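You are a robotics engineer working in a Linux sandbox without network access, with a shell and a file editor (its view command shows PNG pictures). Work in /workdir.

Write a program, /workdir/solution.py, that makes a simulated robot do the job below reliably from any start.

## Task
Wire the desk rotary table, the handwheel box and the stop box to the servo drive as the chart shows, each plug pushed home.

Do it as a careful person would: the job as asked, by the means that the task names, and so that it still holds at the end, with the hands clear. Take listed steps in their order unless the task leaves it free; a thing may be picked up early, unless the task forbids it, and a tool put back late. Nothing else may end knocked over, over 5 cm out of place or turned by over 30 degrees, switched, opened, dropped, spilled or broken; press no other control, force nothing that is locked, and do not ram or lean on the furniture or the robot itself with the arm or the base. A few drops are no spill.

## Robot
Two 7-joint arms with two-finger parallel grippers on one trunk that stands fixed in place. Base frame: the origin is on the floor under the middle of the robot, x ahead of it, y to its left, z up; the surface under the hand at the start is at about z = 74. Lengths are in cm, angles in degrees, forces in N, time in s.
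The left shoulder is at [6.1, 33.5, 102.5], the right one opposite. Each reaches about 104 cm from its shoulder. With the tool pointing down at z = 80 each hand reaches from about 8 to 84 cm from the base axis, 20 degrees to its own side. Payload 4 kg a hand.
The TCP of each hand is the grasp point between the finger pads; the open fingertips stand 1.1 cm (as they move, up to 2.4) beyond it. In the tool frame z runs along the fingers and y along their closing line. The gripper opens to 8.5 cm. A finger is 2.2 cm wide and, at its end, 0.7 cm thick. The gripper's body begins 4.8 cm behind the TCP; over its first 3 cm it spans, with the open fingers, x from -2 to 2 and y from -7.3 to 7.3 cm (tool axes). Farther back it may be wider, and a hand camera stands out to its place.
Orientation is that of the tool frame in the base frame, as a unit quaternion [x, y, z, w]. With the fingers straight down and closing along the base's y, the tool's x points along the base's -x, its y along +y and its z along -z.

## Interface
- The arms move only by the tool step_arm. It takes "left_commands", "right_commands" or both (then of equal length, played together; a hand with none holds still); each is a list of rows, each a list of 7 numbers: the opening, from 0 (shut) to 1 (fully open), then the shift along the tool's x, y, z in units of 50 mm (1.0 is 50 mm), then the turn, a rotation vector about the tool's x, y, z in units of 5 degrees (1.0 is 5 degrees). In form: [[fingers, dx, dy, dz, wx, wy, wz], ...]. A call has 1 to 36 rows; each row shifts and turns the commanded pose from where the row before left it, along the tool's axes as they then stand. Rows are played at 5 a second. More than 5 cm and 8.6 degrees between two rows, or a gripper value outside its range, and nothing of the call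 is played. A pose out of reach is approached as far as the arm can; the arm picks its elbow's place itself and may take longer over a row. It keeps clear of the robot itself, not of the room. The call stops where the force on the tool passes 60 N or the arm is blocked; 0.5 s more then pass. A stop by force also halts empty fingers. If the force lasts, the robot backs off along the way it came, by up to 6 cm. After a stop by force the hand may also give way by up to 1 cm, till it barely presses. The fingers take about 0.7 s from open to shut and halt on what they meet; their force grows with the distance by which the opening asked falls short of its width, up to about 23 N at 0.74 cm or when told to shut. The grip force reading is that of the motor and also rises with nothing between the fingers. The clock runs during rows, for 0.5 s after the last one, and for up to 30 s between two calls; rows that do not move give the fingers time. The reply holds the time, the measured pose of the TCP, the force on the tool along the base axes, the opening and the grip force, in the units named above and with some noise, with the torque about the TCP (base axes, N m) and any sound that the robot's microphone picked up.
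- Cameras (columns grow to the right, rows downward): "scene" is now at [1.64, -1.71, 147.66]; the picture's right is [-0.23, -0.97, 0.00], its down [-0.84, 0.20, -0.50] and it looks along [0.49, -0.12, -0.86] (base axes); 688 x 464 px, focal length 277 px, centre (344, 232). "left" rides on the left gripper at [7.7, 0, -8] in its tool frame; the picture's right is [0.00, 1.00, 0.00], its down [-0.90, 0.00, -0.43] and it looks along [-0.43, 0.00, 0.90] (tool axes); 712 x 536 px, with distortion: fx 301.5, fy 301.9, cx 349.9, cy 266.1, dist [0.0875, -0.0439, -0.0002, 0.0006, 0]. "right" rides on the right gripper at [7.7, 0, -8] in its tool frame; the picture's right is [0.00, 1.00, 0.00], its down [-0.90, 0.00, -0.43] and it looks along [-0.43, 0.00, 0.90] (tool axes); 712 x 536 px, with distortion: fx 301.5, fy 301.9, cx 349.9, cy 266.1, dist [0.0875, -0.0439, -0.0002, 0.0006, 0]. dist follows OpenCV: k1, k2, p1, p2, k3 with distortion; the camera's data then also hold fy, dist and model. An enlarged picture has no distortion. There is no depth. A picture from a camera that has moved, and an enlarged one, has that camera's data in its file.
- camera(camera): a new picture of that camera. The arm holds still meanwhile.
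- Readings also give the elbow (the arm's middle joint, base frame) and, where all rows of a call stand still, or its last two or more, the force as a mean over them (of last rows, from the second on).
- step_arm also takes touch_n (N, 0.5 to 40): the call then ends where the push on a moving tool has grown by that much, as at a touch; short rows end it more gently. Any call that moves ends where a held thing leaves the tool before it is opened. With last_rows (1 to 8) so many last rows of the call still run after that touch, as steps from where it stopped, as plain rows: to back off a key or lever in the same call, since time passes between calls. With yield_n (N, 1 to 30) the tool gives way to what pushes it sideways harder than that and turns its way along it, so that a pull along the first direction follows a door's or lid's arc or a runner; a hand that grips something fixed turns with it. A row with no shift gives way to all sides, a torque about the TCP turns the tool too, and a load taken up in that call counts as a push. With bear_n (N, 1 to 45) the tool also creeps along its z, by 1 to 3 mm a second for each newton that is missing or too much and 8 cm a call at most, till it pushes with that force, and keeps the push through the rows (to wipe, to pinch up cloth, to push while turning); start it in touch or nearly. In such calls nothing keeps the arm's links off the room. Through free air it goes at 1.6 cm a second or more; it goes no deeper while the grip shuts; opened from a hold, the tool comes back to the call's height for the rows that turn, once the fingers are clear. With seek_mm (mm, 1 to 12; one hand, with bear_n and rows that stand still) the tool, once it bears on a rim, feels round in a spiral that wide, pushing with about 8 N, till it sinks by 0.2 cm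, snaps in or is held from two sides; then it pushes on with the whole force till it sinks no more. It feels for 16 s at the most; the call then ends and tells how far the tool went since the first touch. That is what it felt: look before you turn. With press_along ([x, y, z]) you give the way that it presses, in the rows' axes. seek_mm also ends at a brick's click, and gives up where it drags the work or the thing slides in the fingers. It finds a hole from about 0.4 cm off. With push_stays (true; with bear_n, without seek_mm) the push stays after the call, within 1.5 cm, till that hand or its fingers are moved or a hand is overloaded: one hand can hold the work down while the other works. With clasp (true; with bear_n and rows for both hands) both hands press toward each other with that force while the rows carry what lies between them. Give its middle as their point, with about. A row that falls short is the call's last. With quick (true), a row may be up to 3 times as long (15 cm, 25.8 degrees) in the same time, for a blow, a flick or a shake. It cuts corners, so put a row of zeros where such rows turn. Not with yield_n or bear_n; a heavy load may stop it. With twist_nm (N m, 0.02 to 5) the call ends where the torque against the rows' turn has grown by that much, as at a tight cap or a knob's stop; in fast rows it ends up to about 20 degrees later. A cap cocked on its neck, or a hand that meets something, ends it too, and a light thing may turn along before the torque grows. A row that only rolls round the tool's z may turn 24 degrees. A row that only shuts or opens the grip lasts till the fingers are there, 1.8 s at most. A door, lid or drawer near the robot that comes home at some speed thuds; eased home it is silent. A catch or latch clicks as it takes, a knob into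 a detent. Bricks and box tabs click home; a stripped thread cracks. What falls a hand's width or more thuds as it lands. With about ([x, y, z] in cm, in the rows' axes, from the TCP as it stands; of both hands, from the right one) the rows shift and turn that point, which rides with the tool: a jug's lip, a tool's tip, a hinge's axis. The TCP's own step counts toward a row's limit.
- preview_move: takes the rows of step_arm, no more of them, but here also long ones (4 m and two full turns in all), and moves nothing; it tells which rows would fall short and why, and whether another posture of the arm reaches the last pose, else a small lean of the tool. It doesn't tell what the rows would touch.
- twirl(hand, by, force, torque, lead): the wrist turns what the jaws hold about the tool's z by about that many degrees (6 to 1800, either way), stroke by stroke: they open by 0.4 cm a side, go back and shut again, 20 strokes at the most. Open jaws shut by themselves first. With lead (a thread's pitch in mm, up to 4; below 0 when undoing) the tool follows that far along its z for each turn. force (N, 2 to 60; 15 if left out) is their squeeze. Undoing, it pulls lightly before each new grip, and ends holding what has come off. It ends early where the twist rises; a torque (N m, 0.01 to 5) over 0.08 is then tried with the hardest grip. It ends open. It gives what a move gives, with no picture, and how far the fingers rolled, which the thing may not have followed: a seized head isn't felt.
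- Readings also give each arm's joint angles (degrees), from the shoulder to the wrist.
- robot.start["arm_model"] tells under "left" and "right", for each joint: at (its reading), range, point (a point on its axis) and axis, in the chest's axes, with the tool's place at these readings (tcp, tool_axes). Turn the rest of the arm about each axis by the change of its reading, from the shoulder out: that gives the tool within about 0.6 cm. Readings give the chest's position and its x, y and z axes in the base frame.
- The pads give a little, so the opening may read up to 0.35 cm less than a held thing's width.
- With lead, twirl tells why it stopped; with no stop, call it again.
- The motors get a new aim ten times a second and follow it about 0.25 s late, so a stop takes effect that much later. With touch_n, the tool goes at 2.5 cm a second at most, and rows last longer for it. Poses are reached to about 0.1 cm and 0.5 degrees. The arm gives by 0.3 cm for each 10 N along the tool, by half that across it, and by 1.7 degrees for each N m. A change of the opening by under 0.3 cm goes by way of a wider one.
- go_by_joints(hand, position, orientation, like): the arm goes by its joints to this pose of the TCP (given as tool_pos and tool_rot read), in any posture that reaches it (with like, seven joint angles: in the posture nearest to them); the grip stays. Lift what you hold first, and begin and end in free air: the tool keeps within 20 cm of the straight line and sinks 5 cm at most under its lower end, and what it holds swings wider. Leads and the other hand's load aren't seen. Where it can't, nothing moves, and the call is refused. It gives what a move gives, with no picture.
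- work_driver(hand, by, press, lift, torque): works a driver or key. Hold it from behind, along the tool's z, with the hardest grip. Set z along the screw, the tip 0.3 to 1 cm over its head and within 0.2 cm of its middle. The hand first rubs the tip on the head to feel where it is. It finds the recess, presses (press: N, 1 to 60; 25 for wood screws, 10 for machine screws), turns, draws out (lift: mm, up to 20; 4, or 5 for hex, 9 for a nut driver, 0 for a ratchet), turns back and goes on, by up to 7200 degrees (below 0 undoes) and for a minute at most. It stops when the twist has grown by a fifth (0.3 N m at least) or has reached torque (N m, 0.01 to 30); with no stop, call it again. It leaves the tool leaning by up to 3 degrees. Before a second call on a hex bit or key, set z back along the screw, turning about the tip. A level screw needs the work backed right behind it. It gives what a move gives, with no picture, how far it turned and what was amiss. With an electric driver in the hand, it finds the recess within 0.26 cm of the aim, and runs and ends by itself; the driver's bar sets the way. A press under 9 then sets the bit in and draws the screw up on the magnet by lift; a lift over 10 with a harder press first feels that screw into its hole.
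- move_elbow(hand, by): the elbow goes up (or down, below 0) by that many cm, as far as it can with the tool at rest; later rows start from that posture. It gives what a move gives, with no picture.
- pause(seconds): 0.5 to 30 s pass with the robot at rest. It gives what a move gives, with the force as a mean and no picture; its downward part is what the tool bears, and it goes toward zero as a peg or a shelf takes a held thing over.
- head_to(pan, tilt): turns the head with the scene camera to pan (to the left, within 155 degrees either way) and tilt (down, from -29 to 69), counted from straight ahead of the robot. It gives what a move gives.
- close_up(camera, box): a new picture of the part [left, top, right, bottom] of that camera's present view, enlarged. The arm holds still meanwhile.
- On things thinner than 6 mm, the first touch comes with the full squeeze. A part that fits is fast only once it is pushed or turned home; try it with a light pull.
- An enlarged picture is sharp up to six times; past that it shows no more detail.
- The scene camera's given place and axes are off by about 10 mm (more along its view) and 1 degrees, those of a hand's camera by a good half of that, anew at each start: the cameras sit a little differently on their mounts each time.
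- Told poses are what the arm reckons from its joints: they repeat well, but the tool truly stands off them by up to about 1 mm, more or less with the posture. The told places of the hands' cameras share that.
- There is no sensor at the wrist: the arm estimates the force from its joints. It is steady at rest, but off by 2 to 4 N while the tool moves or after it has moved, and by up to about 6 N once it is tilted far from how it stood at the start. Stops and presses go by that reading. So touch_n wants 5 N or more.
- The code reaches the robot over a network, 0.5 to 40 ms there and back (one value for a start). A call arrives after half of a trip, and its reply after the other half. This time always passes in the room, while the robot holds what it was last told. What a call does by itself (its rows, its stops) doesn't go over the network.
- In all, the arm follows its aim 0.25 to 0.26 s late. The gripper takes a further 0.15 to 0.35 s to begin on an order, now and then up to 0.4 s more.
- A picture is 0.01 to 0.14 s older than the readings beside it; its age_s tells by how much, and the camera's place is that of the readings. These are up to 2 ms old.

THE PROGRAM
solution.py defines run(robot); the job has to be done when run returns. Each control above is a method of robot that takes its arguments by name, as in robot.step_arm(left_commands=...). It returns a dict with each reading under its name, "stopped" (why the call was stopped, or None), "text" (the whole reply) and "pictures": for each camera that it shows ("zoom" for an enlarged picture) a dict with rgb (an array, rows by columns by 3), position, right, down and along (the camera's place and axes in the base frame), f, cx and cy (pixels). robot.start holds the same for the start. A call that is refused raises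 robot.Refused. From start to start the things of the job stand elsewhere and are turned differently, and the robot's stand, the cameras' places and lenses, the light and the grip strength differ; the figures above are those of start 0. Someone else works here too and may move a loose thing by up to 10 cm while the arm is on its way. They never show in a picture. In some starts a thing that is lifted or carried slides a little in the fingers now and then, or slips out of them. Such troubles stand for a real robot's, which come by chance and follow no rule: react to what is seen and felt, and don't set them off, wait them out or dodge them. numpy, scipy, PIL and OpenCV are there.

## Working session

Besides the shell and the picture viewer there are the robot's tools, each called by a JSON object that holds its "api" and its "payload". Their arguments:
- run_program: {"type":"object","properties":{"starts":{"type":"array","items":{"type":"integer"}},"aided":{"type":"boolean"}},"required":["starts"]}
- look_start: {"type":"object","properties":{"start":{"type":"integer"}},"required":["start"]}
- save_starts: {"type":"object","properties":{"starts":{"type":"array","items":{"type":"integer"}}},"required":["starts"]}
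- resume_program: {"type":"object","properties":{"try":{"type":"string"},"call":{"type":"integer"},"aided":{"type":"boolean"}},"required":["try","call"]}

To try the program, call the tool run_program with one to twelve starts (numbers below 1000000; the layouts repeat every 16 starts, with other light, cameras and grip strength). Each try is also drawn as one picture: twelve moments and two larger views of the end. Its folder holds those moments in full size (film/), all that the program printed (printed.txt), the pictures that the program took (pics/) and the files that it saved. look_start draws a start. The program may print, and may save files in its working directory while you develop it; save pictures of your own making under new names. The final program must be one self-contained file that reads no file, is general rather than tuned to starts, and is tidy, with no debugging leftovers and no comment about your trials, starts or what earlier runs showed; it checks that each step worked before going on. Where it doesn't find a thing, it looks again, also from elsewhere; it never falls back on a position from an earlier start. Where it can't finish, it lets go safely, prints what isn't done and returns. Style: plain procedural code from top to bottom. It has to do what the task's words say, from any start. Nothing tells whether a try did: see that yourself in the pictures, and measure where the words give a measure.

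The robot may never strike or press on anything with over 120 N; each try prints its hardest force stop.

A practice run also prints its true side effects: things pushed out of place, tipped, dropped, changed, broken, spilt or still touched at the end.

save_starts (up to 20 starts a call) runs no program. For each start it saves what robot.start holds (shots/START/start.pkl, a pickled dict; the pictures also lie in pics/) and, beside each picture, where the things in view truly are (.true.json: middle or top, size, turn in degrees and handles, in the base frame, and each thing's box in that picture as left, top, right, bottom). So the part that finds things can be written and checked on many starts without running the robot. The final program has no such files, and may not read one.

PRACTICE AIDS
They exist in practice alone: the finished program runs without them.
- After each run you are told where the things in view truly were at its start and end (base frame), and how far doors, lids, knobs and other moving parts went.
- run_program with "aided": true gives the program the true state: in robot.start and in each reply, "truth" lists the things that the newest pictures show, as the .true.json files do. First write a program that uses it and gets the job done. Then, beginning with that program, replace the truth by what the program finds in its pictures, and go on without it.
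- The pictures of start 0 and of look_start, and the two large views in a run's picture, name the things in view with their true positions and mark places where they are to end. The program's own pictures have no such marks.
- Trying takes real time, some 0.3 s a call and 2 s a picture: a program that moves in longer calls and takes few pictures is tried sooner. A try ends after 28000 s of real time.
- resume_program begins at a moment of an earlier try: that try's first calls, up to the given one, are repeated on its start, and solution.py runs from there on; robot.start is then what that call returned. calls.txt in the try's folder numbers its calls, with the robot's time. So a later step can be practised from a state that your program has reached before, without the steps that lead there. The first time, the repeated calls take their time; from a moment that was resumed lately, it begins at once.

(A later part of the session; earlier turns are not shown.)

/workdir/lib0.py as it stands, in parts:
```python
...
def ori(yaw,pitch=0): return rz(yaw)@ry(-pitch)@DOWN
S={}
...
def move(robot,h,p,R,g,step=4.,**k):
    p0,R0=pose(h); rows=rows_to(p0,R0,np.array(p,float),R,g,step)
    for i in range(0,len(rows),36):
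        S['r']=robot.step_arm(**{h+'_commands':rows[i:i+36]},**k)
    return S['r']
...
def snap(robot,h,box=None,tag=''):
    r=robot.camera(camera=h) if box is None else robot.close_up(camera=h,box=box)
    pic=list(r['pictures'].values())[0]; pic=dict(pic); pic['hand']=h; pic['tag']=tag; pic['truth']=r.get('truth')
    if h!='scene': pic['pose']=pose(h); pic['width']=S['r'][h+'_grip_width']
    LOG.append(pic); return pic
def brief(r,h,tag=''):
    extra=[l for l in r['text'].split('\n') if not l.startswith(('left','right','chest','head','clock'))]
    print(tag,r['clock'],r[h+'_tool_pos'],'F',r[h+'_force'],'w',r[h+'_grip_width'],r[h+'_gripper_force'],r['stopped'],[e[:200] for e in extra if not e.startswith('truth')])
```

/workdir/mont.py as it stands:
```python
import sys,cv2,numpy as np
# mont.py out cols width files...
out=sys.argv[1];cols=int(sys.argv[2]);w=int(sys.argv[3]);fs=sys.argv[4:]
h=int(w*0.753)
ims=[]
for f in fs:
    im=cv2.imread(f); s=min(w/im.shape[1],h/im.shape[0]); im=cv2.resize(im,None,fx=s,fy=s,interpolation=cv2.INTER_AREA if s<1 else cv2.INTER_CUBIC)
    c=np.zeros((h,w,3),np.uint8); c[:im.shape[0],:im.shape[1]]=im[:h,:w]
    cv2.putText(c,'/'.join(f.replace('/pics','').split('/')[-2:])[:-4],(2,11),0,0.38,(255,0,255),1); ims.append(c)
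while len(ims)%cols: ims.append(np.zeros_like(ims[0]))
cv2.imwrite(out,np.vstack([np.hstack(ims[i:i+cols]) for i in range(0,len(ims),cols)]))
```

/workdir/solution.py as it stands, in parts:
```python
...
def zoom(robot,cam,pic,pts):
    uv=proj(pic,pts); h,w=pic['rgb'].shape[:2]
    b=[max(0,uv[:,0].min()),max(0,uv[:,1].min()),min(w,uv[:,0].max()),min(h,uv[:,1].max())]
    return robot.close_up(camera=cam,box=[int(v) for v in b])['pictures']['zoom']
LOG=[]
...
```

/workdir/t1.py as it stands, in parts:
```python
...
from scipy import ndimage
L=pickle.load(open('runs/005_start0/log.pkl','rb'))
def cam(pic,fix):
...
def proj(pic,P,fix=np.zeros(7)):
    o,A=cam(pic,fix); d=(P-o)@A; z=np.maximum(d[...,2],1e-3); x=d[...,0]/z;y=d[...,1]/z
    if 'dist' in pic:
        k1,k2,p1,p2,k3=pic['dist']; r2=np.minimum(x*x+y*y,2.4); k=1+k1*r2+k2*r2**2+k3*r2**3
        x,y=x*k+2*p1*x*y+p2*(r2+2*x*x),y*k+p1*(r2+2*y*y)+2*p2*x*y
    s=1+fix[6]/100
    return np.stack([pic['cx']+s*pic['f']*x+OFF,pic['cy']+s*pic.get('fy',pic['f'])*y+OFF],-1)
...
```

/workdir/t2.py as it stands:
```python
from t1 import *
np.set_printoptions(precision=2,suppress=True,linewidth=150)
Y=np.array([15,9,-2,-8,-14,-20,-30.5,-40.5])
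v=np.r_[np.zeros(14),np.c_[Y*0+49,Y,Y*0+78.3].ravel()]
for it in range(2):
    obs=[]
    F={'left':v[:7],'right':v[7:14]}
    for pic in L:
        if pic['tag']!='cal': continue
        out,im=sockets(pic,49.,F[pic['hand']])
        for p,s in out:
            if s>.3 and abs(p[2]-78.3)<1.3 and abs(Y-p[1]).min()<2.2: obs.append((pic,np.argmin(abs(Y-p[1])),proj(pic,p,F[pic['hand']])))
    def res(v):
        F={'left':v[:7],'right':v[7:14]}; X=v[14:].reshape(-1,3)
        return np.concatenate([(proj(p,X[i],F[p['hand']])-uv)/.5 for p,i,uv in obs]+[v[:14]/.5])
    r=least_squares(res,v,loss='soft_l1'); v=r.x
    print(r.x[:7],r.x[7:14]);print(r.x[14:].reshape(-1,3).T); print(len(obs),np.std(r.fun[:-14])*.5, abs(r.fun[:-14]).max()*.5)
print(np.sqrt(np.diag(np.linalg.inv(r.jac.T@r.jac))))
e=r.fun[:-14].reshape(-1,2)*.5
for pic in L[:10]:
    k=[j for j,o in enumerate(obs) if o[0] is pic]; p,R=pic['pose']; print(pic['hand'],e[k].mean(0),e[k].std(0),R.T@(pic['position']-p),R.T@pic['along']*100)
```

```bash
cd /workdir; ls runs | tail -1; cat runs/006*/printed.txt;  python3 mont.py pics/a.png 3 480 runs/006*/pics/*zoom.png
```

```text
006_start0
 46.4 [45.76, -14.05, 80.08] F [-2.7, 2.0, -1.9] w 1.45 23.0 None []
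 47.4 [45.77, -14.04, 80.08] F [-2.0, 1.9, -2.2] w 1.45 22.6 None []
 48.8 [45.97, -13.98, 80.08] F [-2.2, 0.0, 0.0] w 1.45 23.1 None []
 50.1 [46.1, -14.04, 79.99] F [-2.7, -0.3, 1.4] w 1.45 22.7 None []
 51.4 [46.37, -14.01, 80.03] F [-2.5, 0.4, -0.5] w 1.45 22.8 None []
 52.7 [46.51, -14.04, 80.03] F [-1.5, -0.4, -0.5] w 1.45 22.8 None []
 54.0 [46.68, -14.01, 79.98] F [-4.4, 0.7, -2.4] w 1.45 22.8 None []
 55.3 [46.84, -14.0, 79.98] F [-5.9, 1.8, -2.5] w 1.45 22.3 None []
 56.6 [46.94, -13.99, 79.98] F [-8.1, 1.8, -2.2] w 1.45 22.7 None []
 57.9 [47.09, -13.99, 80.0] F [-6.7, 3.0, -1.8] w 1.45 22.9 None []
 59.2 [47.14, -13.99, 80.01] F [-8.7, 3.2, -1.6] w 1.45 22.8 None []
 60.6 [47.26, -14.0, 79.98] F [-12.1, 4.5, -0.5] w 1.45 22.6 None []
 61.9 [47.31, -14.01, 79.99] F [-13.5, 5.4, -0.7] w 1.45 23.0 None []
 63.2 [47.36, -14.0, 80.0] F [-15.0, 4.5, -0.9] w 1.45 22.9 None []
[{'name': 'yellow plug', 'centre': [47.3, -14.0, 78.2], 'size': [1.4, 1.4, 5.0], 'yaw': -21.0, 'tilt': 89, 'foot_top_z': [77.5, 79.0]}, {'name': 'yellow plug', 'centre': [26.2, -45.7, 74.8], 'size': [1.4, 1.4, 5.0], 'yaw': 8.0, 'tilt': 90, 'foot_top_z': [73.9, 75.6]}]
pull 64.5 [47.36, -14.0, 80.0] F [-14.9, 4.5, -0.8] w 1.45 22.7 None []
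pull 65.8 [47.35, -14.01, 79.99] F [-11.6, 4.1, -1.0] w 1.45 22.9 None []
pull 67.1 [47.35, -14.01, 79.99] F [-10.2, 2.8, -1.0] w 1.45 23.2 None []
pull 68.4 [47.35, -14.0, 79.99] F [-8.6, 2.4, -1.3] w 1.45 23.0 None []
pull 69.7 [47.35, -14.0, 79.98] F [-6.6, 1.5, -1.9] w 1.45 23.5 None []
pull 71.0 [47.34, -14.0, 79.98] F [-5.4, 1.9, -2.3] w 1.45 23.5 None []
[{'name': 'yellow plug', 'centre': [47.3, -14.0, 78.2], 'size': [1.4, 1.4, 5.0], 'yaw': -29.0, 'tilt': 90, 'foot_top_z': [77.5, 78.9]}, {'name': 'yellow plug', 'centre': [26.2, -45.7, 74.8], 'size': [1.4, 1.4, 5.0], 'yaw': 8.0, 'tilt': 90, 'foot_top_z': [73.9, 75.6]}]
```

View /workdir/pics/a.png

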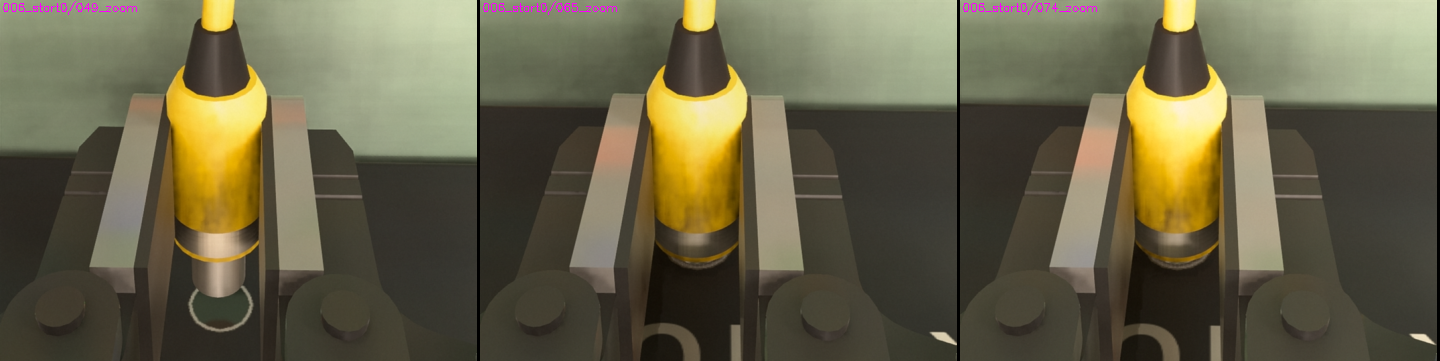

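```bash
cd /workdir; cat lib0.py > solution.py; cat >> solution.py <<'E'
def run(robot):
    h='left'
    S['r']=robot.pause(seconds=.5)
    r=move(robot,h,[45.8,-13.98,80.05],ori(0),0,step=1); brief(r,h)
    S['r']=r=robot.step_arm(left_commands=[[0,-.02,0,0,0,0,0]]*14+[[0]*7]*2); brief(r,h)
    for i in range(14):
        S['r']=r=robot.step_arm(left_commands=[[0,-.02,0,0,0,0,0]]*3+[[0]*7]*2); brief(r,h)
        if r['left_force'][0]<-34: break
    p=snap(robot,h,[250,280,450,430],'held'); print([t for t in p['truth'] if t['name']=='yellow plug'][0])
    for i in range(22):
        S['r']=r=robot.step_arm(left_commands=[[0,.02,0,0,0,0,0]]*4+[[0]*7]*2); brief(r,h,'pull')
        if r['left_tool_pos'][0]<46.2: break
    p=snap(robot,h,[250,280,450,430],'held'); print([t for t in p['truth'] if t['name']=='yellow plug'][0])
    r=move(robot,h,[45.8,-13.98,80.05],ori(0),0,step=1); brief(r,h)
    r=move(robot,h,[46.1,-13.75,80.2],ori(0),0,step=1); brief(r,h)
    S['r']=r=robot.step_arm(left_commands=[[0]*7]*3,bear_n=20,seek_mm=5,press_along=[-1,0,0]); brief(r,h,'seek')
    p=snap(robot,h,[250,280,450,430],'held'); print([t for t in p['truth'] if t['name']=='yellow plug'][0])
    print(r['text'][:400])
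E
python3 - <<'E'
import re
s=open('t2.py').read().replace("Y=np.array","""for pic in L:
    if 'pose' in pic:
        p,R=pic['pose']; pic['position']=p+R@np.array([7.7,0,-8])
Y=np.array""",1)
exec(s)
E
```

```text
[ 0.29 -0.12  0.66  0.74 -0.25 -0.63  0.16] [-0.18 -0.12  0.24 -0.18  0.09  0.27 -0.03]
[[ 48.78  48.87  48.97  48.96  48.98  49.    48.96  48.89]
 [ 14.9    8.79  -2.07  -8.03 -14.04 -20.06 -30.61 -40.79]
 [ 78.41  78.26  78.16  78.2   78.17  78.14  78.2   78.3 ]]
50 0.6430744041224953 2.8492734504867485
[ 0.28 -0.16  0.65  0.6  -0.25 -0.63  0.16] [-0.18 -0.11  0.23 -0.17  0.09  0.27 -0.02]
[[ 48.88  48.87  48.98  48.96  48.98  49.    48.96  48.89]
 [ 14.95   8.78  -2.07  -8.03 -14.04 -20.06 -30.61 -40.79]
 [ 78.3   78.28  78.17  78.22  78.18  78.15  78.22  78.32]]
51 0.6357687082758677 2.380683944105442
[0.05 0.07 0.09 0.17 0.1  0.06 0.44 0.05 0.07 0.1  0.15 0.1  0.06 0.44 0.08 0.07 0.1  0.04 0.04 0.07 0.04 0.04 0.07 0.03 0.02 0.06 0.02 0.02 0.05
 0.03 0.03 0.06 0.03 0.03 0.06 0.06 0.06 0.08]
right [-0.08  0.08] [0.18 0.16] [ 7.7  0.  -8. ] [-43.16   0.07  90.22]
right [-0.04  0.14] [0.55 0.32] [ 7.7  0.  -8. ] [-42.98   0.09  90.3 ]
right [ 0.19 -0.68] [0.94 0.96] [ 7.7  0.  -8. ] [-42.94   0.05  90.31]
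right [0.04 0.03] [0.15 0.32] [ 7.7 -0.  -8. ] [-43.03   0.08  90.27]
right [0.23 0.06] [0.27 0.05] [ 7.7  0.  -8. ] [-43.11  -0.08  90.23]
left [ 0.3  -0.08] [0.15 0.2 ] [ 7.7  0.  -8. ] [-43.12  -0.1   90.23]
left [ 0.42 -0.26] [0.5  0.16] [ 7.7  0.  -8. ] [-43.03  -0.04  90.28]
left [-0.47  1.33] [0.37 0.68] [ 7.7 -0.  -8. ] [-42.98   0.06  90.3 ]
left [ 0.35 -0.55] [0.18 0.82] [ 7.7  0.  -8. ] [-43.15   0.13  90.21]
left [-0.64  0.07] [0.33 0.17] [ 7.7  0.  -8. ] [-43.04  -0.02  90.26]
```

{"api": "resume_program", "payload": {"try": "005_start0", "call": 37, "aided": true}}

```text
start 0: the program ran to its end; ended at 83 s after 26 calls; force stops 0; side effects: stop lead a is still touched; picture: runs/007_start0/film.png
truly, at the start (base frame, cm): orange lead middle [43.0, -11.6, 74.3]; orange plug middle [46.2, 10.4, 74.7], turned -9.0 degrees; orange plug middle [41.6, -33.7, 74.7], turned 1.0 degrees; green lead middle [40.3, -1.5, 74.3]; green plug middle [45.2, 20.2, 74.7], turned -13.0 degrees; green plug middle [35.7, -23.2, 74.7], turned -13.0 degrees; blue lead middle [39.1, -18.7, 74.3]; blue plug middle [39.8, 3.5, 74.7], turned 77.0 degrees; blue plug middle [38.9, -40.9, 74.7], turned 2.0 degrees; yellow lead middle [27.9, -21.8, 74.3]; yellow plug middle [29.9, 0.4, 74.7], turned -5.0 degrees; yellow plug middle [26.1, -43.9, 74.7], turned -5.0 degrees; wiring chart middle [70.5, -7.4, 91.4], turned -80.0 degrees; motor cover middle [49.0, 46.5, 75.0], turned -70.0 degrees
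truly, at the end (base frame, cm): orange lead middle [43.0, -11.6, 74.3]; orange plug middle [46.2, 10.4, 74.7], turned -9.0 degrees; orange plug middle [41.6, -33.7, 74.7], turned 1.0 degrees; green lead middle [40.3, -1.5, 74.3]; green plug middle [45.2, 20.2, 74.7], turned -13.0 degrees; green plug middle [35.7, -23.2, 74.7], turned -13.0 degrees; blue lead middle [39.1, -18.7, 74.3]; blue plug middle [39.8, 3.5, 74.7], turned 77.0 degrees; blue plug middle [38.9, -40.9, 74.7], turned 2.0 degrees; yellow lead middle [31.7, -25.6, 75.4]; yellow plug middle [47.5, -14.0, 78.3], turned -3.0 degrees; yellow plug middle [26.2, -45.7, 74.8], turned 6.0 degrees; wiring chart middle [70.5, -7.4, 91.4], turned -80.0 degrees; new disc middle [39.5, -76.0, 76.2], turned -90.0 degrees; disc carrier middle [39.5, -76.0, 75.1], turned -90.0 degrees
.3 None []
 53.1 [47.22, -14.02, 79.98] F [-11.3, 2.8, -0.1] w 1.45 22.1 None []
 54.6 [47.35, -13.99, 80.01] F [-15.5, 4.0, 0.2] w 1.45 23.0 None []
 56.2 [47.62, -14.0, 79.99] F [-15.2, 3.7, -0.2] w 1.45 22.4 None ['heard: snap']
 57.7 [47.63, -14.0, 79.98] F [-19.7, 7.5, 2.4] w 1.45 23.0 None []
 59.2 [47.63, -14.01, 79.97] F [-23.6, 9.3, 3.5] w 1.45 22.8 None []
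 60.7 [47.63, -14.01, 79.97] F [-28.6, 11.6, 5.7] w 1.45 22.6 None []
 62.2 [47.63, -14.01, 79.97] F [-34.4, 14.0, 4.5] w 1.45 22.8 None []
{'name': 'yellow plug', 'centre': [47.6, -14.0, 78.2], 'size': [1.4, 1.4, 5.0], 'yaw': -86.0, 'tilt': 90, 'foot_top_z': [77.5, 78.9]}
pull 63.9 [47.63, -14.02, 79.97] F [-27.0, 8.7, 4.2] w 1.45 23.0 None []
pull 65.7 [47.63, -14.02, 79.97] F [-17.7, 6.4, 3.9] w 1.45 22.4 None []
pull 67.3 [47.63, -14.01, 79.97] F [-13.2, 3.9, 1.5] w 1.45 23.0 None []
pull 69.1 [47.63, -14.0, 79.97] F [-6.2, 1.4, -2.4] w 1.45 22.7 None []
pull 70.8 [47.63, -14.0, 79.97] F [-0.5, -0.8, -3.5] w 1.45 22.6 None []
pull 72.5 [47.61, -13.99, 79.96] F [4.8, -2.2, -3.9] w 1.45 22.9 None []
pull 74.2 [47.33, -13.99, 79.96] F [9.1, -2.4, -5.0] w 1.45 22.7 None []
pull 75.9 [46.39, -14.03, 80.05] F [-0.8, 0.9, 0.0] w 1.45 22.2 None ['heard: pop']
pull 77.6 [45.95, -14.02, 80.06] F [-1.0, 0.2, -1.4] w 1.45 22.8 None []
{'name': 'yellow plug', 'centre': [45.9, -14.0, 78.3], 'size': [1.4, 1.4, 5.0], 'yaw': 157.0, 'tilt': 90, 'foot_top_z': [77.6, 79.0]}
 78.3 [45.8, -13.98, 80.0] F [-0.6, 0.9, -0.4] w 1.45 22.8 None []
 79.0 [46.07, -13.73, 80.23] F [-1.0, -1.0, -1.1] w 1.45 22.8 None []
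seek 83.4 [47.58, -13.98, 80.01] F [-3.7, 2.0, -0.1] w 1.45 22.7 stopped in row 3 (left hand): it sank and bears again, or is held from two sides; the commanded pose is now the measured one ['the left tool went since the first touch: [1.05, -0.17, -0.22]', 'stopped in row 3 (left hand): it sank and bears again, or is held from two sides; the commanded pose is now the measured one']
{'name': 'yellow plug', 'centre': [47.5, -14.0, 78.3], 'size': [1.4, 1.4, 5.0], 'yaw': -3.0, 'tilt': 88, 'foot_top_z': [77.5, 79.1]}
clock: 83.4
left_tool_pos: [47.58, -13.98, 80.01]
left_tool_rot: [0.003, 1.0, 0.001, -0.012]
left_force: [-3.7, 2.0, -0.1]
left_mean force: [-9.73, 1.09, -0.26]
left_wrist_torque: [-0.33, -0.7, -0.05]
left_grip_width: 1.45
left_gripper_force: 22.7
left_joint angles: [33.2, 62.6, -37.4, 59.0, 34.1, 69.1, 113.5]
left_elbow: [37.5, 13.21, 122.22]
right_tool_pos: [34.86, -44.93, 100.03]
right_tool_rot
```

```bash
cd /workdir
cat > t3.py <<'E'
import numpy as np,cv2,pickle,json
import matplotlib; matplotlib.use('Agg')
E
python3 t3.py; cat > t3.py <<'E'
import numpy as np,cv2,pickle,json,glob
H=np.zeros((3,500,500),np.float32)
def add(k,rgb,sel=None):
    l=np.log(rgb.astype(np.float32)+12); a=l[...,0]-l[...,1]; b=l[...,2]-l[...,1]
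    t=(a<-.06)&(a>-.45)&(b<0)&(b>-.5)
    ta,tb=np.median(a[t]),np.median(b[t])
    a=a-ta;b=b-tb
    if sel is not None:a=a[sel];b=b[sel]
    H[k]+=np.histogram2d(b.ravel(),a.ravel(),500,[[-2.5,1.5],[-2,2]])[0]
    return round(float(ta),2),round(float(tb),2)
o=[]
for d in glob.glob('runs/004*'):
    for f in ('008','009'):
        im=cv2.imread(f'{d}/pics/{f}_zoom.png')[...,::-1]; r=add(0,im[150:400,150:550])
    o.append(r)
print(o);o=[]
for s in range(16):
    for c in ('left','right'):
        im=cv2.imread(f'shots/{s}/pics/000_{c}.png')[...,::-1]; sel=np.zeros(im.shape[:2],bool)
        for t in json.load(open(f'shots/{s}/pics/000_{c}.true.json'))['things']:
            if 'plug' in t['name']: b=np.maximum(t['box'],0); sel[b[1]:b[3],b[0]:b[2]]=1
        o.append(add(1,im,sel))
print(o)
for p in pickle.load(open('runs/005_start0/log.pkl','rb'))[10:-1]: add(2,p['rgb'])
im=np.hstack([cv2.applyColorMap(np.clip(np.log1p(h)*55,0,255).astype(np.uint8),cv2.COLORMAP_INFERNO) for h in H])
for k in range(3):
    for v in np.arange(-2,2,.5):
        x=int(500*k+(v+2)*125); cv2.line(im,(x,0),(x,500),(60,60,60)); cv2.putText(im,str(v),(x,495),0,.35,(255,255,255))
for v in np.arange(-2.5,1.5,.5):
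    y=int((v+2.5)*125); cv2.line(im,(0,y),(1500,y),(60,60,60)); cv2.putText(im,str(v),(0,y),0,.35,(255,255,255))
b=np.hstack([cv2.resize(cv2.imread(f'runs/004_start{s}/pics/{f}_zoom.png'),(500,337),interpolation=cv2.INTER_AREA) for s,f in((15,'007'),(6,'008'),(6,'009'))])
cv2.imwrite('pics/a.png',np.vstack([im,b]))
E
python3 t3.py
```

```text
[(-0.14, -0.19), (-0.16, -0.12), (-0.09, -0.16), (-0.12, -0.2), (-0.16, -0.15), (-0.08, -0.19), (-0.09, -0.14), (-0.11, -0.19), (-0.08, -0.22), (-0.15, -0.14), (-0.14, -0.16), (-0.11, -0.17)]Traceback (most recent call last):
  File "/workdir/t3.py", line 2, in <module>
    import matplotlib; matplotlib.use('Agg')
    ^^^^^^^^^^^^^^^^^
ModuleNotFoundError: No module named 'matplotlib'
Traceback (most recent call last):
  File "/workdir/t3.py", line 21, in <module>
    if 'plug' in t['name']: b=np.maximum(t['box'],0); sel[b[1]:b[3],b[0]:b[2]]=1
                                         ~^^^^^^^
KeyError: 'box'
```

View /workdir/pics/a.png

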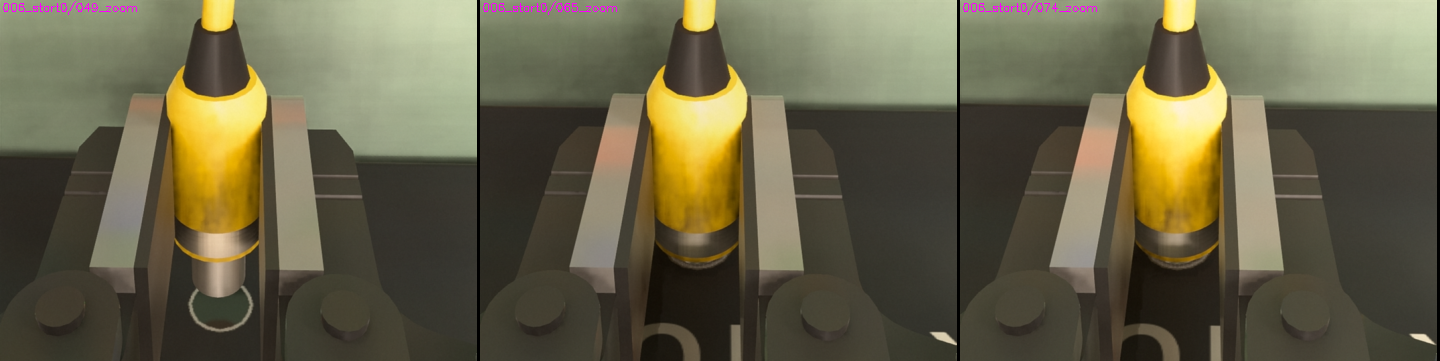

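```bash
cd /workdir; sed -i "s/if 'plug' in t\['name'\]:/if 'plug' in t['name'] and 'box' in t:/" t3.py; python3 t3.py | tail -1
```

```text
[(-0.08, -0.2), (-0.11, -0.19), (-0.16, -0.15), (-0.18, -0.14), (-0.07, -0.19), (-0.12, -0.15), (-0.16, -0.14), (-0.12, -0.17), (-0.1, -0.19), (-0.09, -0.2), (-0.14, -0.21), (-0.08, -0.24), (-0.16, -0.15), (-0.17, -0.12), (-0.14, -0.14), (-0.14, -0.13), (-0.18, -0.14), (-0.14, -0.14), (-0.13, -0.17), (-0.11, -0.17), (-0.09, -0.18), (-0.1, -0.2), (-0.09, -0.17), (-0.08, -0.18), (-0.11, -0.15), (-0.14, -0.11), (-0.11, -0.21), (-0.12, -0.2), (-0.09, -0.21), (-0.12, -0.19), (-0.12, -0.2), (-0.11, -0.2)]
```

View /workdir/pics/a.png

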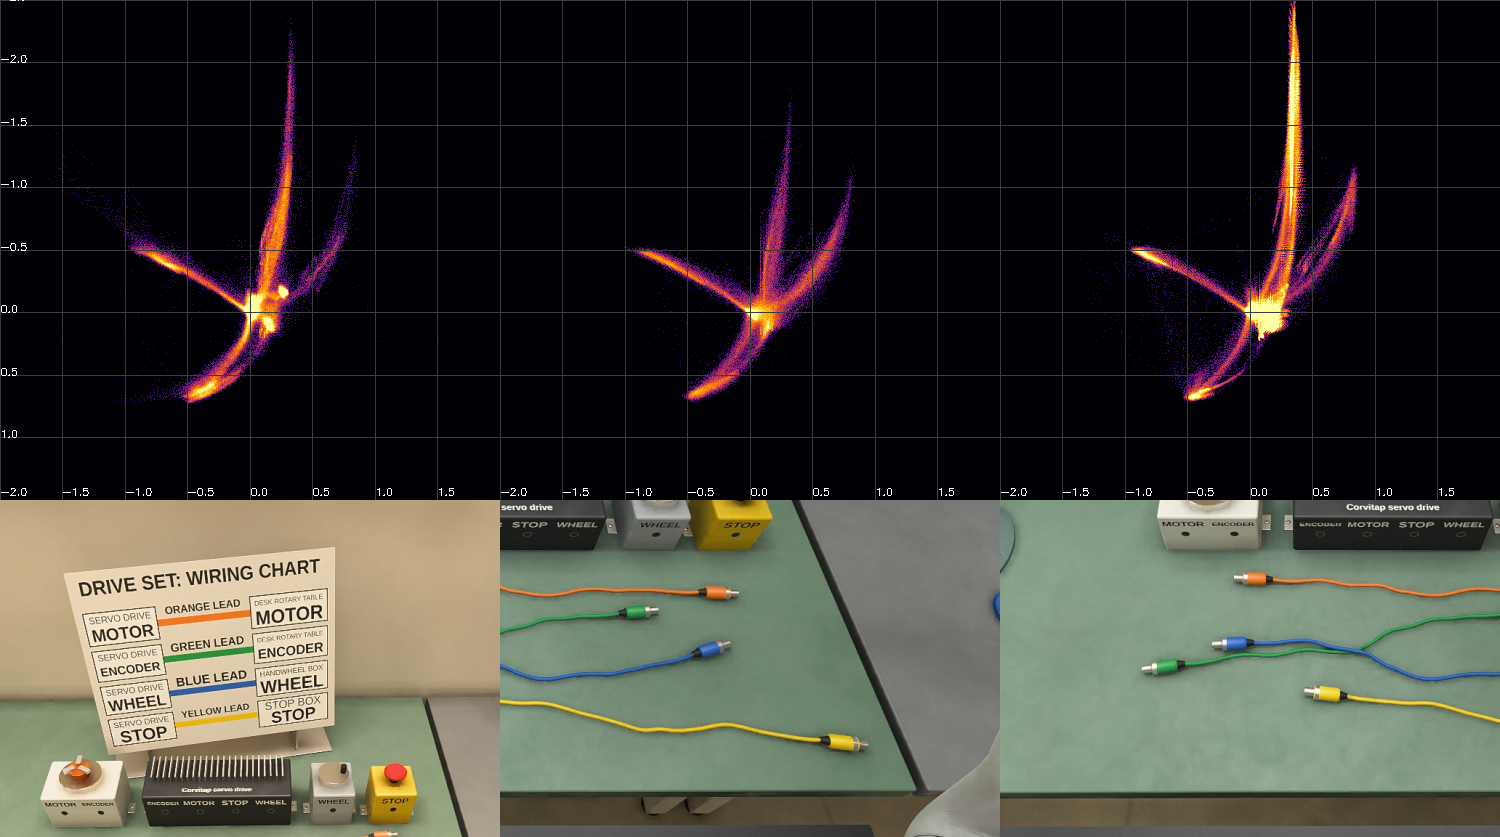

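```bash
cd /workdir; cat > t4.py <<'E'
from t1 import *
fix=np.array([0.4,-0.27,0.78,0.47,-0.51,-0.58,-0.19])
ims=[]
for k,c,yaw in ((10,[29.9,.4],85),(11,[29.9,.4],85),(5,[46.2,10.4],81),(9,[39.8,3.5],87)):
    pic=L[k]; d=np.array([np.cos(np.radians(yaw)),np.sin(np.radians(yaw)),0]); n=np.cross([0,0,1],d)
    s=np.arange(-3.5,3.5,.01); t=np.arange(-1.1,1.1,.01)
    P=np.r_[c,74.72]+s[None,:,None]*d+t[:,None,None]*n
    uv=proj(pic,P,fix).astype(np.float32); im=cv2.remap(pic['rgb'],uv[...,0],uv[...,1],cv2.INTER_CUBIC)
    for x in range(0,700,50): cv2.line(im,(x,0),(x,220),(255,0,0) if x==350 else (90,90,90),1)
    for y in (40,180,70,150): cv2.line(im,(0,y),(700,y),(90,90,90),1)
    ims.append(im)
cv2.imwrite('pics/a.png',np.vstack([np.hstack(ims[:2]),np.hstack(ims[2:])])[...,::-1])
E
python3 t4.py
```

```text
(no output)
```

View /workdir/pics/a.png

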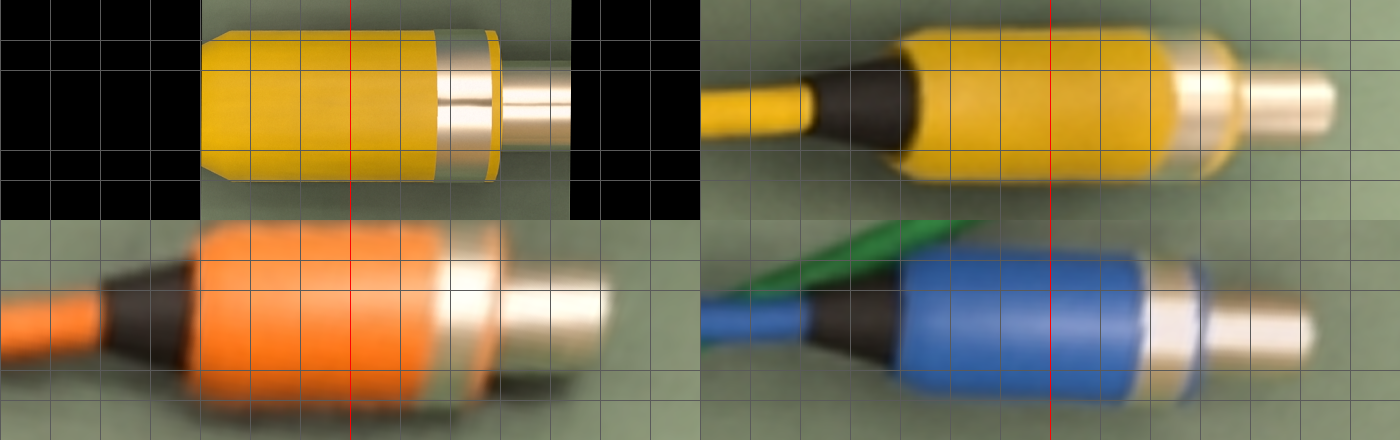

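```bash
cd /workdir; cat > main.py <<'E'
"""Wire the rotary table, the handwheel box and the stop box to the servo drive.

The program finds the sockets with the hand cameras, pairs them by matching their labels with the
words on the chart, draws each lead to its own side of the bench so that the leads cannot wind
round each other, pushes the plugs home one by one and at last looks at every plug again.

Lengths are in cm, angles in degrees, forces in N. A hand's attitude is (yaw, roll, pitch): with
all zero it points down and holds a plug that points along +x; roll turns about that plug and
pitch lifts its nose. Row coordinates are (out from the devices' fronts, to the left along them,
up from the bench).
"""
import itertools
from types import SimpleNamespace

import cv2
import numpy as np
from scipy import ndimage
from scipy.optimize import least_squares, linear_sum_assignment, minimize
from scipy.spatial.transform import Rotation

COLOURS = ("orange", "green", "blue", "yellow")
SIDE = {"left": 1, "right": -1}
UP = np.array([0.0, 0.0, 1.0])

# The robot.
POINTING_DOWN = np.diag([-1.0, 1.0, -1.0])
CAMERA_MOUNT = np.array([7.7, 0.0, -8.0])
SHOULDER = np.array([6.1, 33.5, 102.5])
WRIST_LENGTH = 31.0
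WRIST_REACH = 70.5
FINGERTIP = 2.4
FULL_OPENING = 8.5
BENCH_HEIGHT = 74.0

# The parts. Places on a plug count from its middle toward its nose.
PLUG_RADIUS = 0.72
PLUG_NOSE = 2.5
PLUG_SHOULDER = 1.4
PLUG_BODY = ((-1.6, 0.57), (-1.25, PLUG_RADIUS), (0.8, PLUG_RADIUS))
PLUG_BOOT = ((-2.5, 0.27), (-1.6, 0.5))
CABLE_RADIUS = 0.25
LEAD_SPAN = 44.0
SOCKET_RADIUS = 0.42
SOCKET_HEIGHT = 4.2

CELL = 0.1
CARRY_HEIGHT = 7.5
MOST_STEPS = 45


# ---------------------------------------------------------------- geometry

def heading(yaw):
    return np.array([np.cos(np.radians(yaw)), np.sin(np.radians(yaw)), 0.0])


def yaw_of(vector):
    return np.degrees(np.arctan2(vector[1], vector[0]))


def wrapped(angle):
    return (angle + 180) % 360 - 180


def hand_yaw(hand, yaw):
    """The same yaw, counted within the one turn that this hand's wrist covers."""
    return SIDE[hand] * ((SIDE[hand] * yaw + 90) % 360 - 90)


def tool_axes(attitude):
    yaw, roll, pitch = attitude
    return Rotation.from_euler("ZXY", [yaw, roll, -pitch], degrees=True).as_matrix() @ POINTING_DOWN


def row_axes(job):
    return np.array([-heading(job.row_yaw), heading(job.row_yaw + 90), UP])


def to_row(job, points):
    return (np.asarray(points) - job.row_origin) @ row_axes(job).T


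def from_row(job, points):
    return np.asarray(points) @ row_axes(job) + job.row_origin


def lattice(first, second, third):
    return np.stack(np.meshgrid(first, second, third, indexing="ij"), -1).astype(float)


def distance_to_rod(points, middle, direction, half_length):
    offset = points - middle
    along = np.clip(offset @ direction, -half_length, half_length)
    return np.linalg.norm(offset - along[..., None] * direction, axis=-1)


# ---------------------------------------------------------------- moving

def tool_pose(job, hand):
    return (np.array(job.now[hand + "_tool_pos"]),
            Rotation.from_quat(job.now[hand + "_tool_rot"]).as_matrix())


def tool_attitude(job, hand):
    turn = Rotation.from_matrix(tool_pose(job, hand)[1] @ POINTING_DOWN)
    yaw, roll, pitch = turn.as_euler("ZXY", degrees=True)
    return np.array([hand_yaw(hand, yaw), roll, -pitch])


def play(job, hand, rows, **options):
    """Play rows of (shift, turn) at the hand's set opening; True if nothing stopped them."""
    opening = job.opening[hand] / FULL_OPENING
    rows = [[opening] + [float(value) / 5 for value in row] for row in rows]
    for first in range(0, len(rows), 36):
        job.now = job.robot.step_arm(**{hand + "_commands": rows[first:first + 36]}, **options)
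        job.heard += str(job.now.get("heard", ""))
        if job.now["stopped"]:
            return False
    return True


def move(job, hand, waypoints, pace=4.5, settle=0, **options):
    """Go through (position, attitude) waypoints in straight lines; True if the hand arrived."""
    position, axes = tool_pose(job, hand)
    attitude = tool_attitude(job, hand)
    rows = []
    for goal, goal_attitude in waypoints:
        shift, turn = goal - position, np.asarray(goal_attitude) - attitude
        count = int(max(np.linalg.norm(shift) / pace, np.abs(turn).sum() / 8.4)) + 1
        for _ in range(count):
            attitude = attitude + turn / count
            next_axes = tool_axes(attitude)
            twist = Rotation.from_matrix(axes.T @ next_axes).as_rotvec(degrees=True)
            rows.append([*(axes.T @ shift / count), *twist])
            axes = next_axes
        position = goal
    if not play(job, hand, rows + [[0] * 6] * settle, **options):
        return False
    reached, reached_axes = tool_pose(job, hand)
    return np.linalg.norm(reached - position) < 0.6 and np.abs(reached_axes - axes).max() < 0.06


def slide(job, hand, shift, pace, **options):
    """Shift the hand's aim by a vector of the base frame; True if nothing stopped it."""
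    count = int(np.linalg.norm(shift) / pace) + 1
    step = tool_pose(job, hand)[1].T @ shift / count
    return play(job, hand, [[*step, 0, 0, 0]] * count, **options)


def set_fingers(job, hand, opening):
    job.opening[hand] = opening
    play(job, hand, [[0] * 6] * 2)
    return job.now[hand + "_grip_width"]


def way_up(job, hand, height):
    """The waypoint that draws the hand back along its fingers till their tips are that high."""
    position, axes = tool_pose(job, hand)
    missing = max(0.0, height + FINGERTIP - to_row(job, position)[2])
    return position + axes[:, 2] * missing / axes[2, 2], tool_attitude(job, hand)


def park(job, hand):
    """Take the hand out of the head camera's view of the work."""
    rest = np.array([28.0, 50.0 * SIDE[hand], BENCH_HEIGHT + 24])
    move(job, hand, [way_up(job, hand, 10), (rest, (60 * SIDE[hand], 0, 0))])


# ---------------------------------------------------------------- cameras

def as_view(job, camera, picture):
    """A picture with its camera's data. `error` is shared, so it follows later calibration."""
    axes = np.stack([picture["right"], picture["down"], picture["along"]], 1)
    origin = np.array(picture["position"])
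    if camera in SIDE:
        position, tool = tool_pose(job, camera)
        origin = position + tool @ CAMERA_MOUNT
    return SimpleNamespace(camera=camera, rgb=picture["rgb"], origin=origin, axes=axes,
                           focal=np.array([picture["f"], picture.get("fy", picture["f"])]),
                           centre=np.array([picture["cx"], picture["cy"]]),
                           dist=picture.get("dist"), error=job.camera_error[camera])


def project(view, points, error=None):
    """Pixels of base-frame points; `error` is the camera's shift and turn on its mount."""
    error = view.error if error is None else error
    local = (points - view.origin) @ view.axes - error[:3]
    local = local @ cv2.Rodrigues(np.radians(error[3:]))[0]
    depth = np.maximum(local[..., 2], 0.1)
    x, y = local[..., 0] / depth, local[..., 1] / depth
    if view.dist is not None:
        k1, k2, p1, p2, k3 = view.dist
        r2 = np.minimum(x * x + y * y, 2.4)
        scale = 1 + k1 * r2 + k2 * r2 ** 2 + k3 * r2 ** 3
        x, y = (x * scale + 2 * p1 * x * y + p2 * (r2 + 2 * x * x),
                y * scale + 2 * p2 * x * y + p1 * (r2 + 2 * y * y))
    return np.stack([x, y], -1) * view.focal + view.centre - 0.5


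def look(job, camera, points=None):
    """A new picture; with points, one that is enlarged to the part that shows them."""
    if points is None:
        job.whole_view[camera] = as_view(job, camera, job.robot.camera(camera=camera)["pictures"][camera])
        return job.whole_view[camera]
    whole = SimpleNamespace(**vars(job.whole_view[camera]))
    if camera in SIDE:
        position, tool = tool_pose(job, camera)
        whole.origin, whole.axes = position + tool @ CAMERA_MOUNT, tool @ job.mount_axes[camera]
    pixels = project(whole, np.reshape(points, (-1, 3)))
    size = np.array(whole.rgb.shape[1::-1])
    low = np.clip(pixels.min(0), 0, size - 60)
    high = np.clip(pixels.max(0), low + 60, size)
    reply = job.robot.close_up(camera=camera, box=[int(value) for value in (*low, *high)])
    return as_view(job, camera, reply["pictures"]["zoom"])


def resample(view, points):
    """The picture's colours at a sheet of points, and which of the points it shows."""
    pixels = project(view, points).astype(np.float32)
    shown = ((pixels > 1) & (pixels < np.array(view.rgb.shape[1::-1]) - 2)).all(-1)
    rgb = cv2.remap(view.rgb, pixels[..., 0], pixels[..., 1], cv2.INTER_LINEAR,
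                    borderMode=cv2.BORDER_REPLICATE)
    return rgb, shown


def tint(rgb):
    """Logarithms of red over green and of blue over green."""
    level = np.log(cv2.GaussianBlur(rgb.astype(np.float32), (0, 0), 0.7) + 12)
    return level[..., [0, 2]] - level[..., [1]]


def colour_masks(job, rgb):
    """For each lead colour, where it is; tints count from that of the bench."""
    red, blue = np.moveaxis(tint(rgb) - job.bench_tint, -1, 0)
    reddish = red > 0.25 - 0.25 * blue
    return {"orange": reddish & (red > 0.43) & (blue < -0.18),
            "green": (red < -0.28) & (blue < -0.05),
            "blue": (blue - red > 0.42) & (blue > 0.25),
            "yellow": ~reddish & (red > -0.02) & (blue < -0.45)}


def blobs(mask, least_area):
    """The connected parts of a mask as arrays of (row, column), the largest first."""
    labels, _ = ndimage.label(mask, np.ones((3, 3)))
    parts = [np.argwhere(labels[box] == number) + [box[0].start, box[1].start]
             for number, box in enumerate(ndimage.find_objects(labels), 1)]
    return sorted((part for part in parts if len(part) >= least_area), key=len, reverse=True)


def main_axis(points):
    """Middle and direction of a cloud of points, and its spread along and across that."""
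    middle = points.mean(0)
    _, spread, axes = np.linalg.svd(points - middle, full_matrices=False)
    return middle, axes[0], spread / np.sqrt(len(points))


# ---------------------------------------------------------------- finding the sockets

def find_drive(job):
    """Set the row's frame roughly, from the long black box that stands on the green bench."""
    step = 0.25
    points = lattice(np.arange(12, 100, step), np.arange(-70, 70, step), BENCH_HEIGHT)[:, :, 0]
    rgb, shown = resample(look(job, "scene"), points)
    tints, grey = tint(rgb), rgb.mean(2)
    green = blobs(shown & (tints[..., 0] < -0.02) & (tints.sum(2) < -0.16), 10000)
    if not green:
        return False
    bench = tuple(green[0].T)
    job.bench_tint = np.median(tints[bench], 0)
    outline = cv2.convexHull(green[0][:, ::-1].astype(np.int32))
    on_bench = cv2.fillConvexPoly(np.zeros(grey.shape, np.uint8), outline, 1) > 0
    dark = on_bench & shown & (grey < 0.55 * np.median(grey[bench]))
    for part in blobs(ndimage.binary_opening(dark, np.ones((6, 6))), 600):
        columns = np.unique(part[:, 1])
        front = points[[part[part[:, 1] == column, 0].min() for column in columns], columns]
        middle, direction, spread = main_axis(front[len(front) // 5:-len(front) // 5])
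        if 20 < len(columns) * step < 45 and spread[1] < 0.35:
            job.row_origin = middle
            job.row_yaw = yaw_of(direction * np.sign(direction[1])) - 90
            places = to_row(job, points[bench])
            job.bench_depth = np.percentile(places[np.abs(places[:, 1]) < 25, 0], 99)
            return True
    return False


def roundness(rgb, step):
    """How well each place is ringed by a socket's edge, and how busy its surroundings are."""
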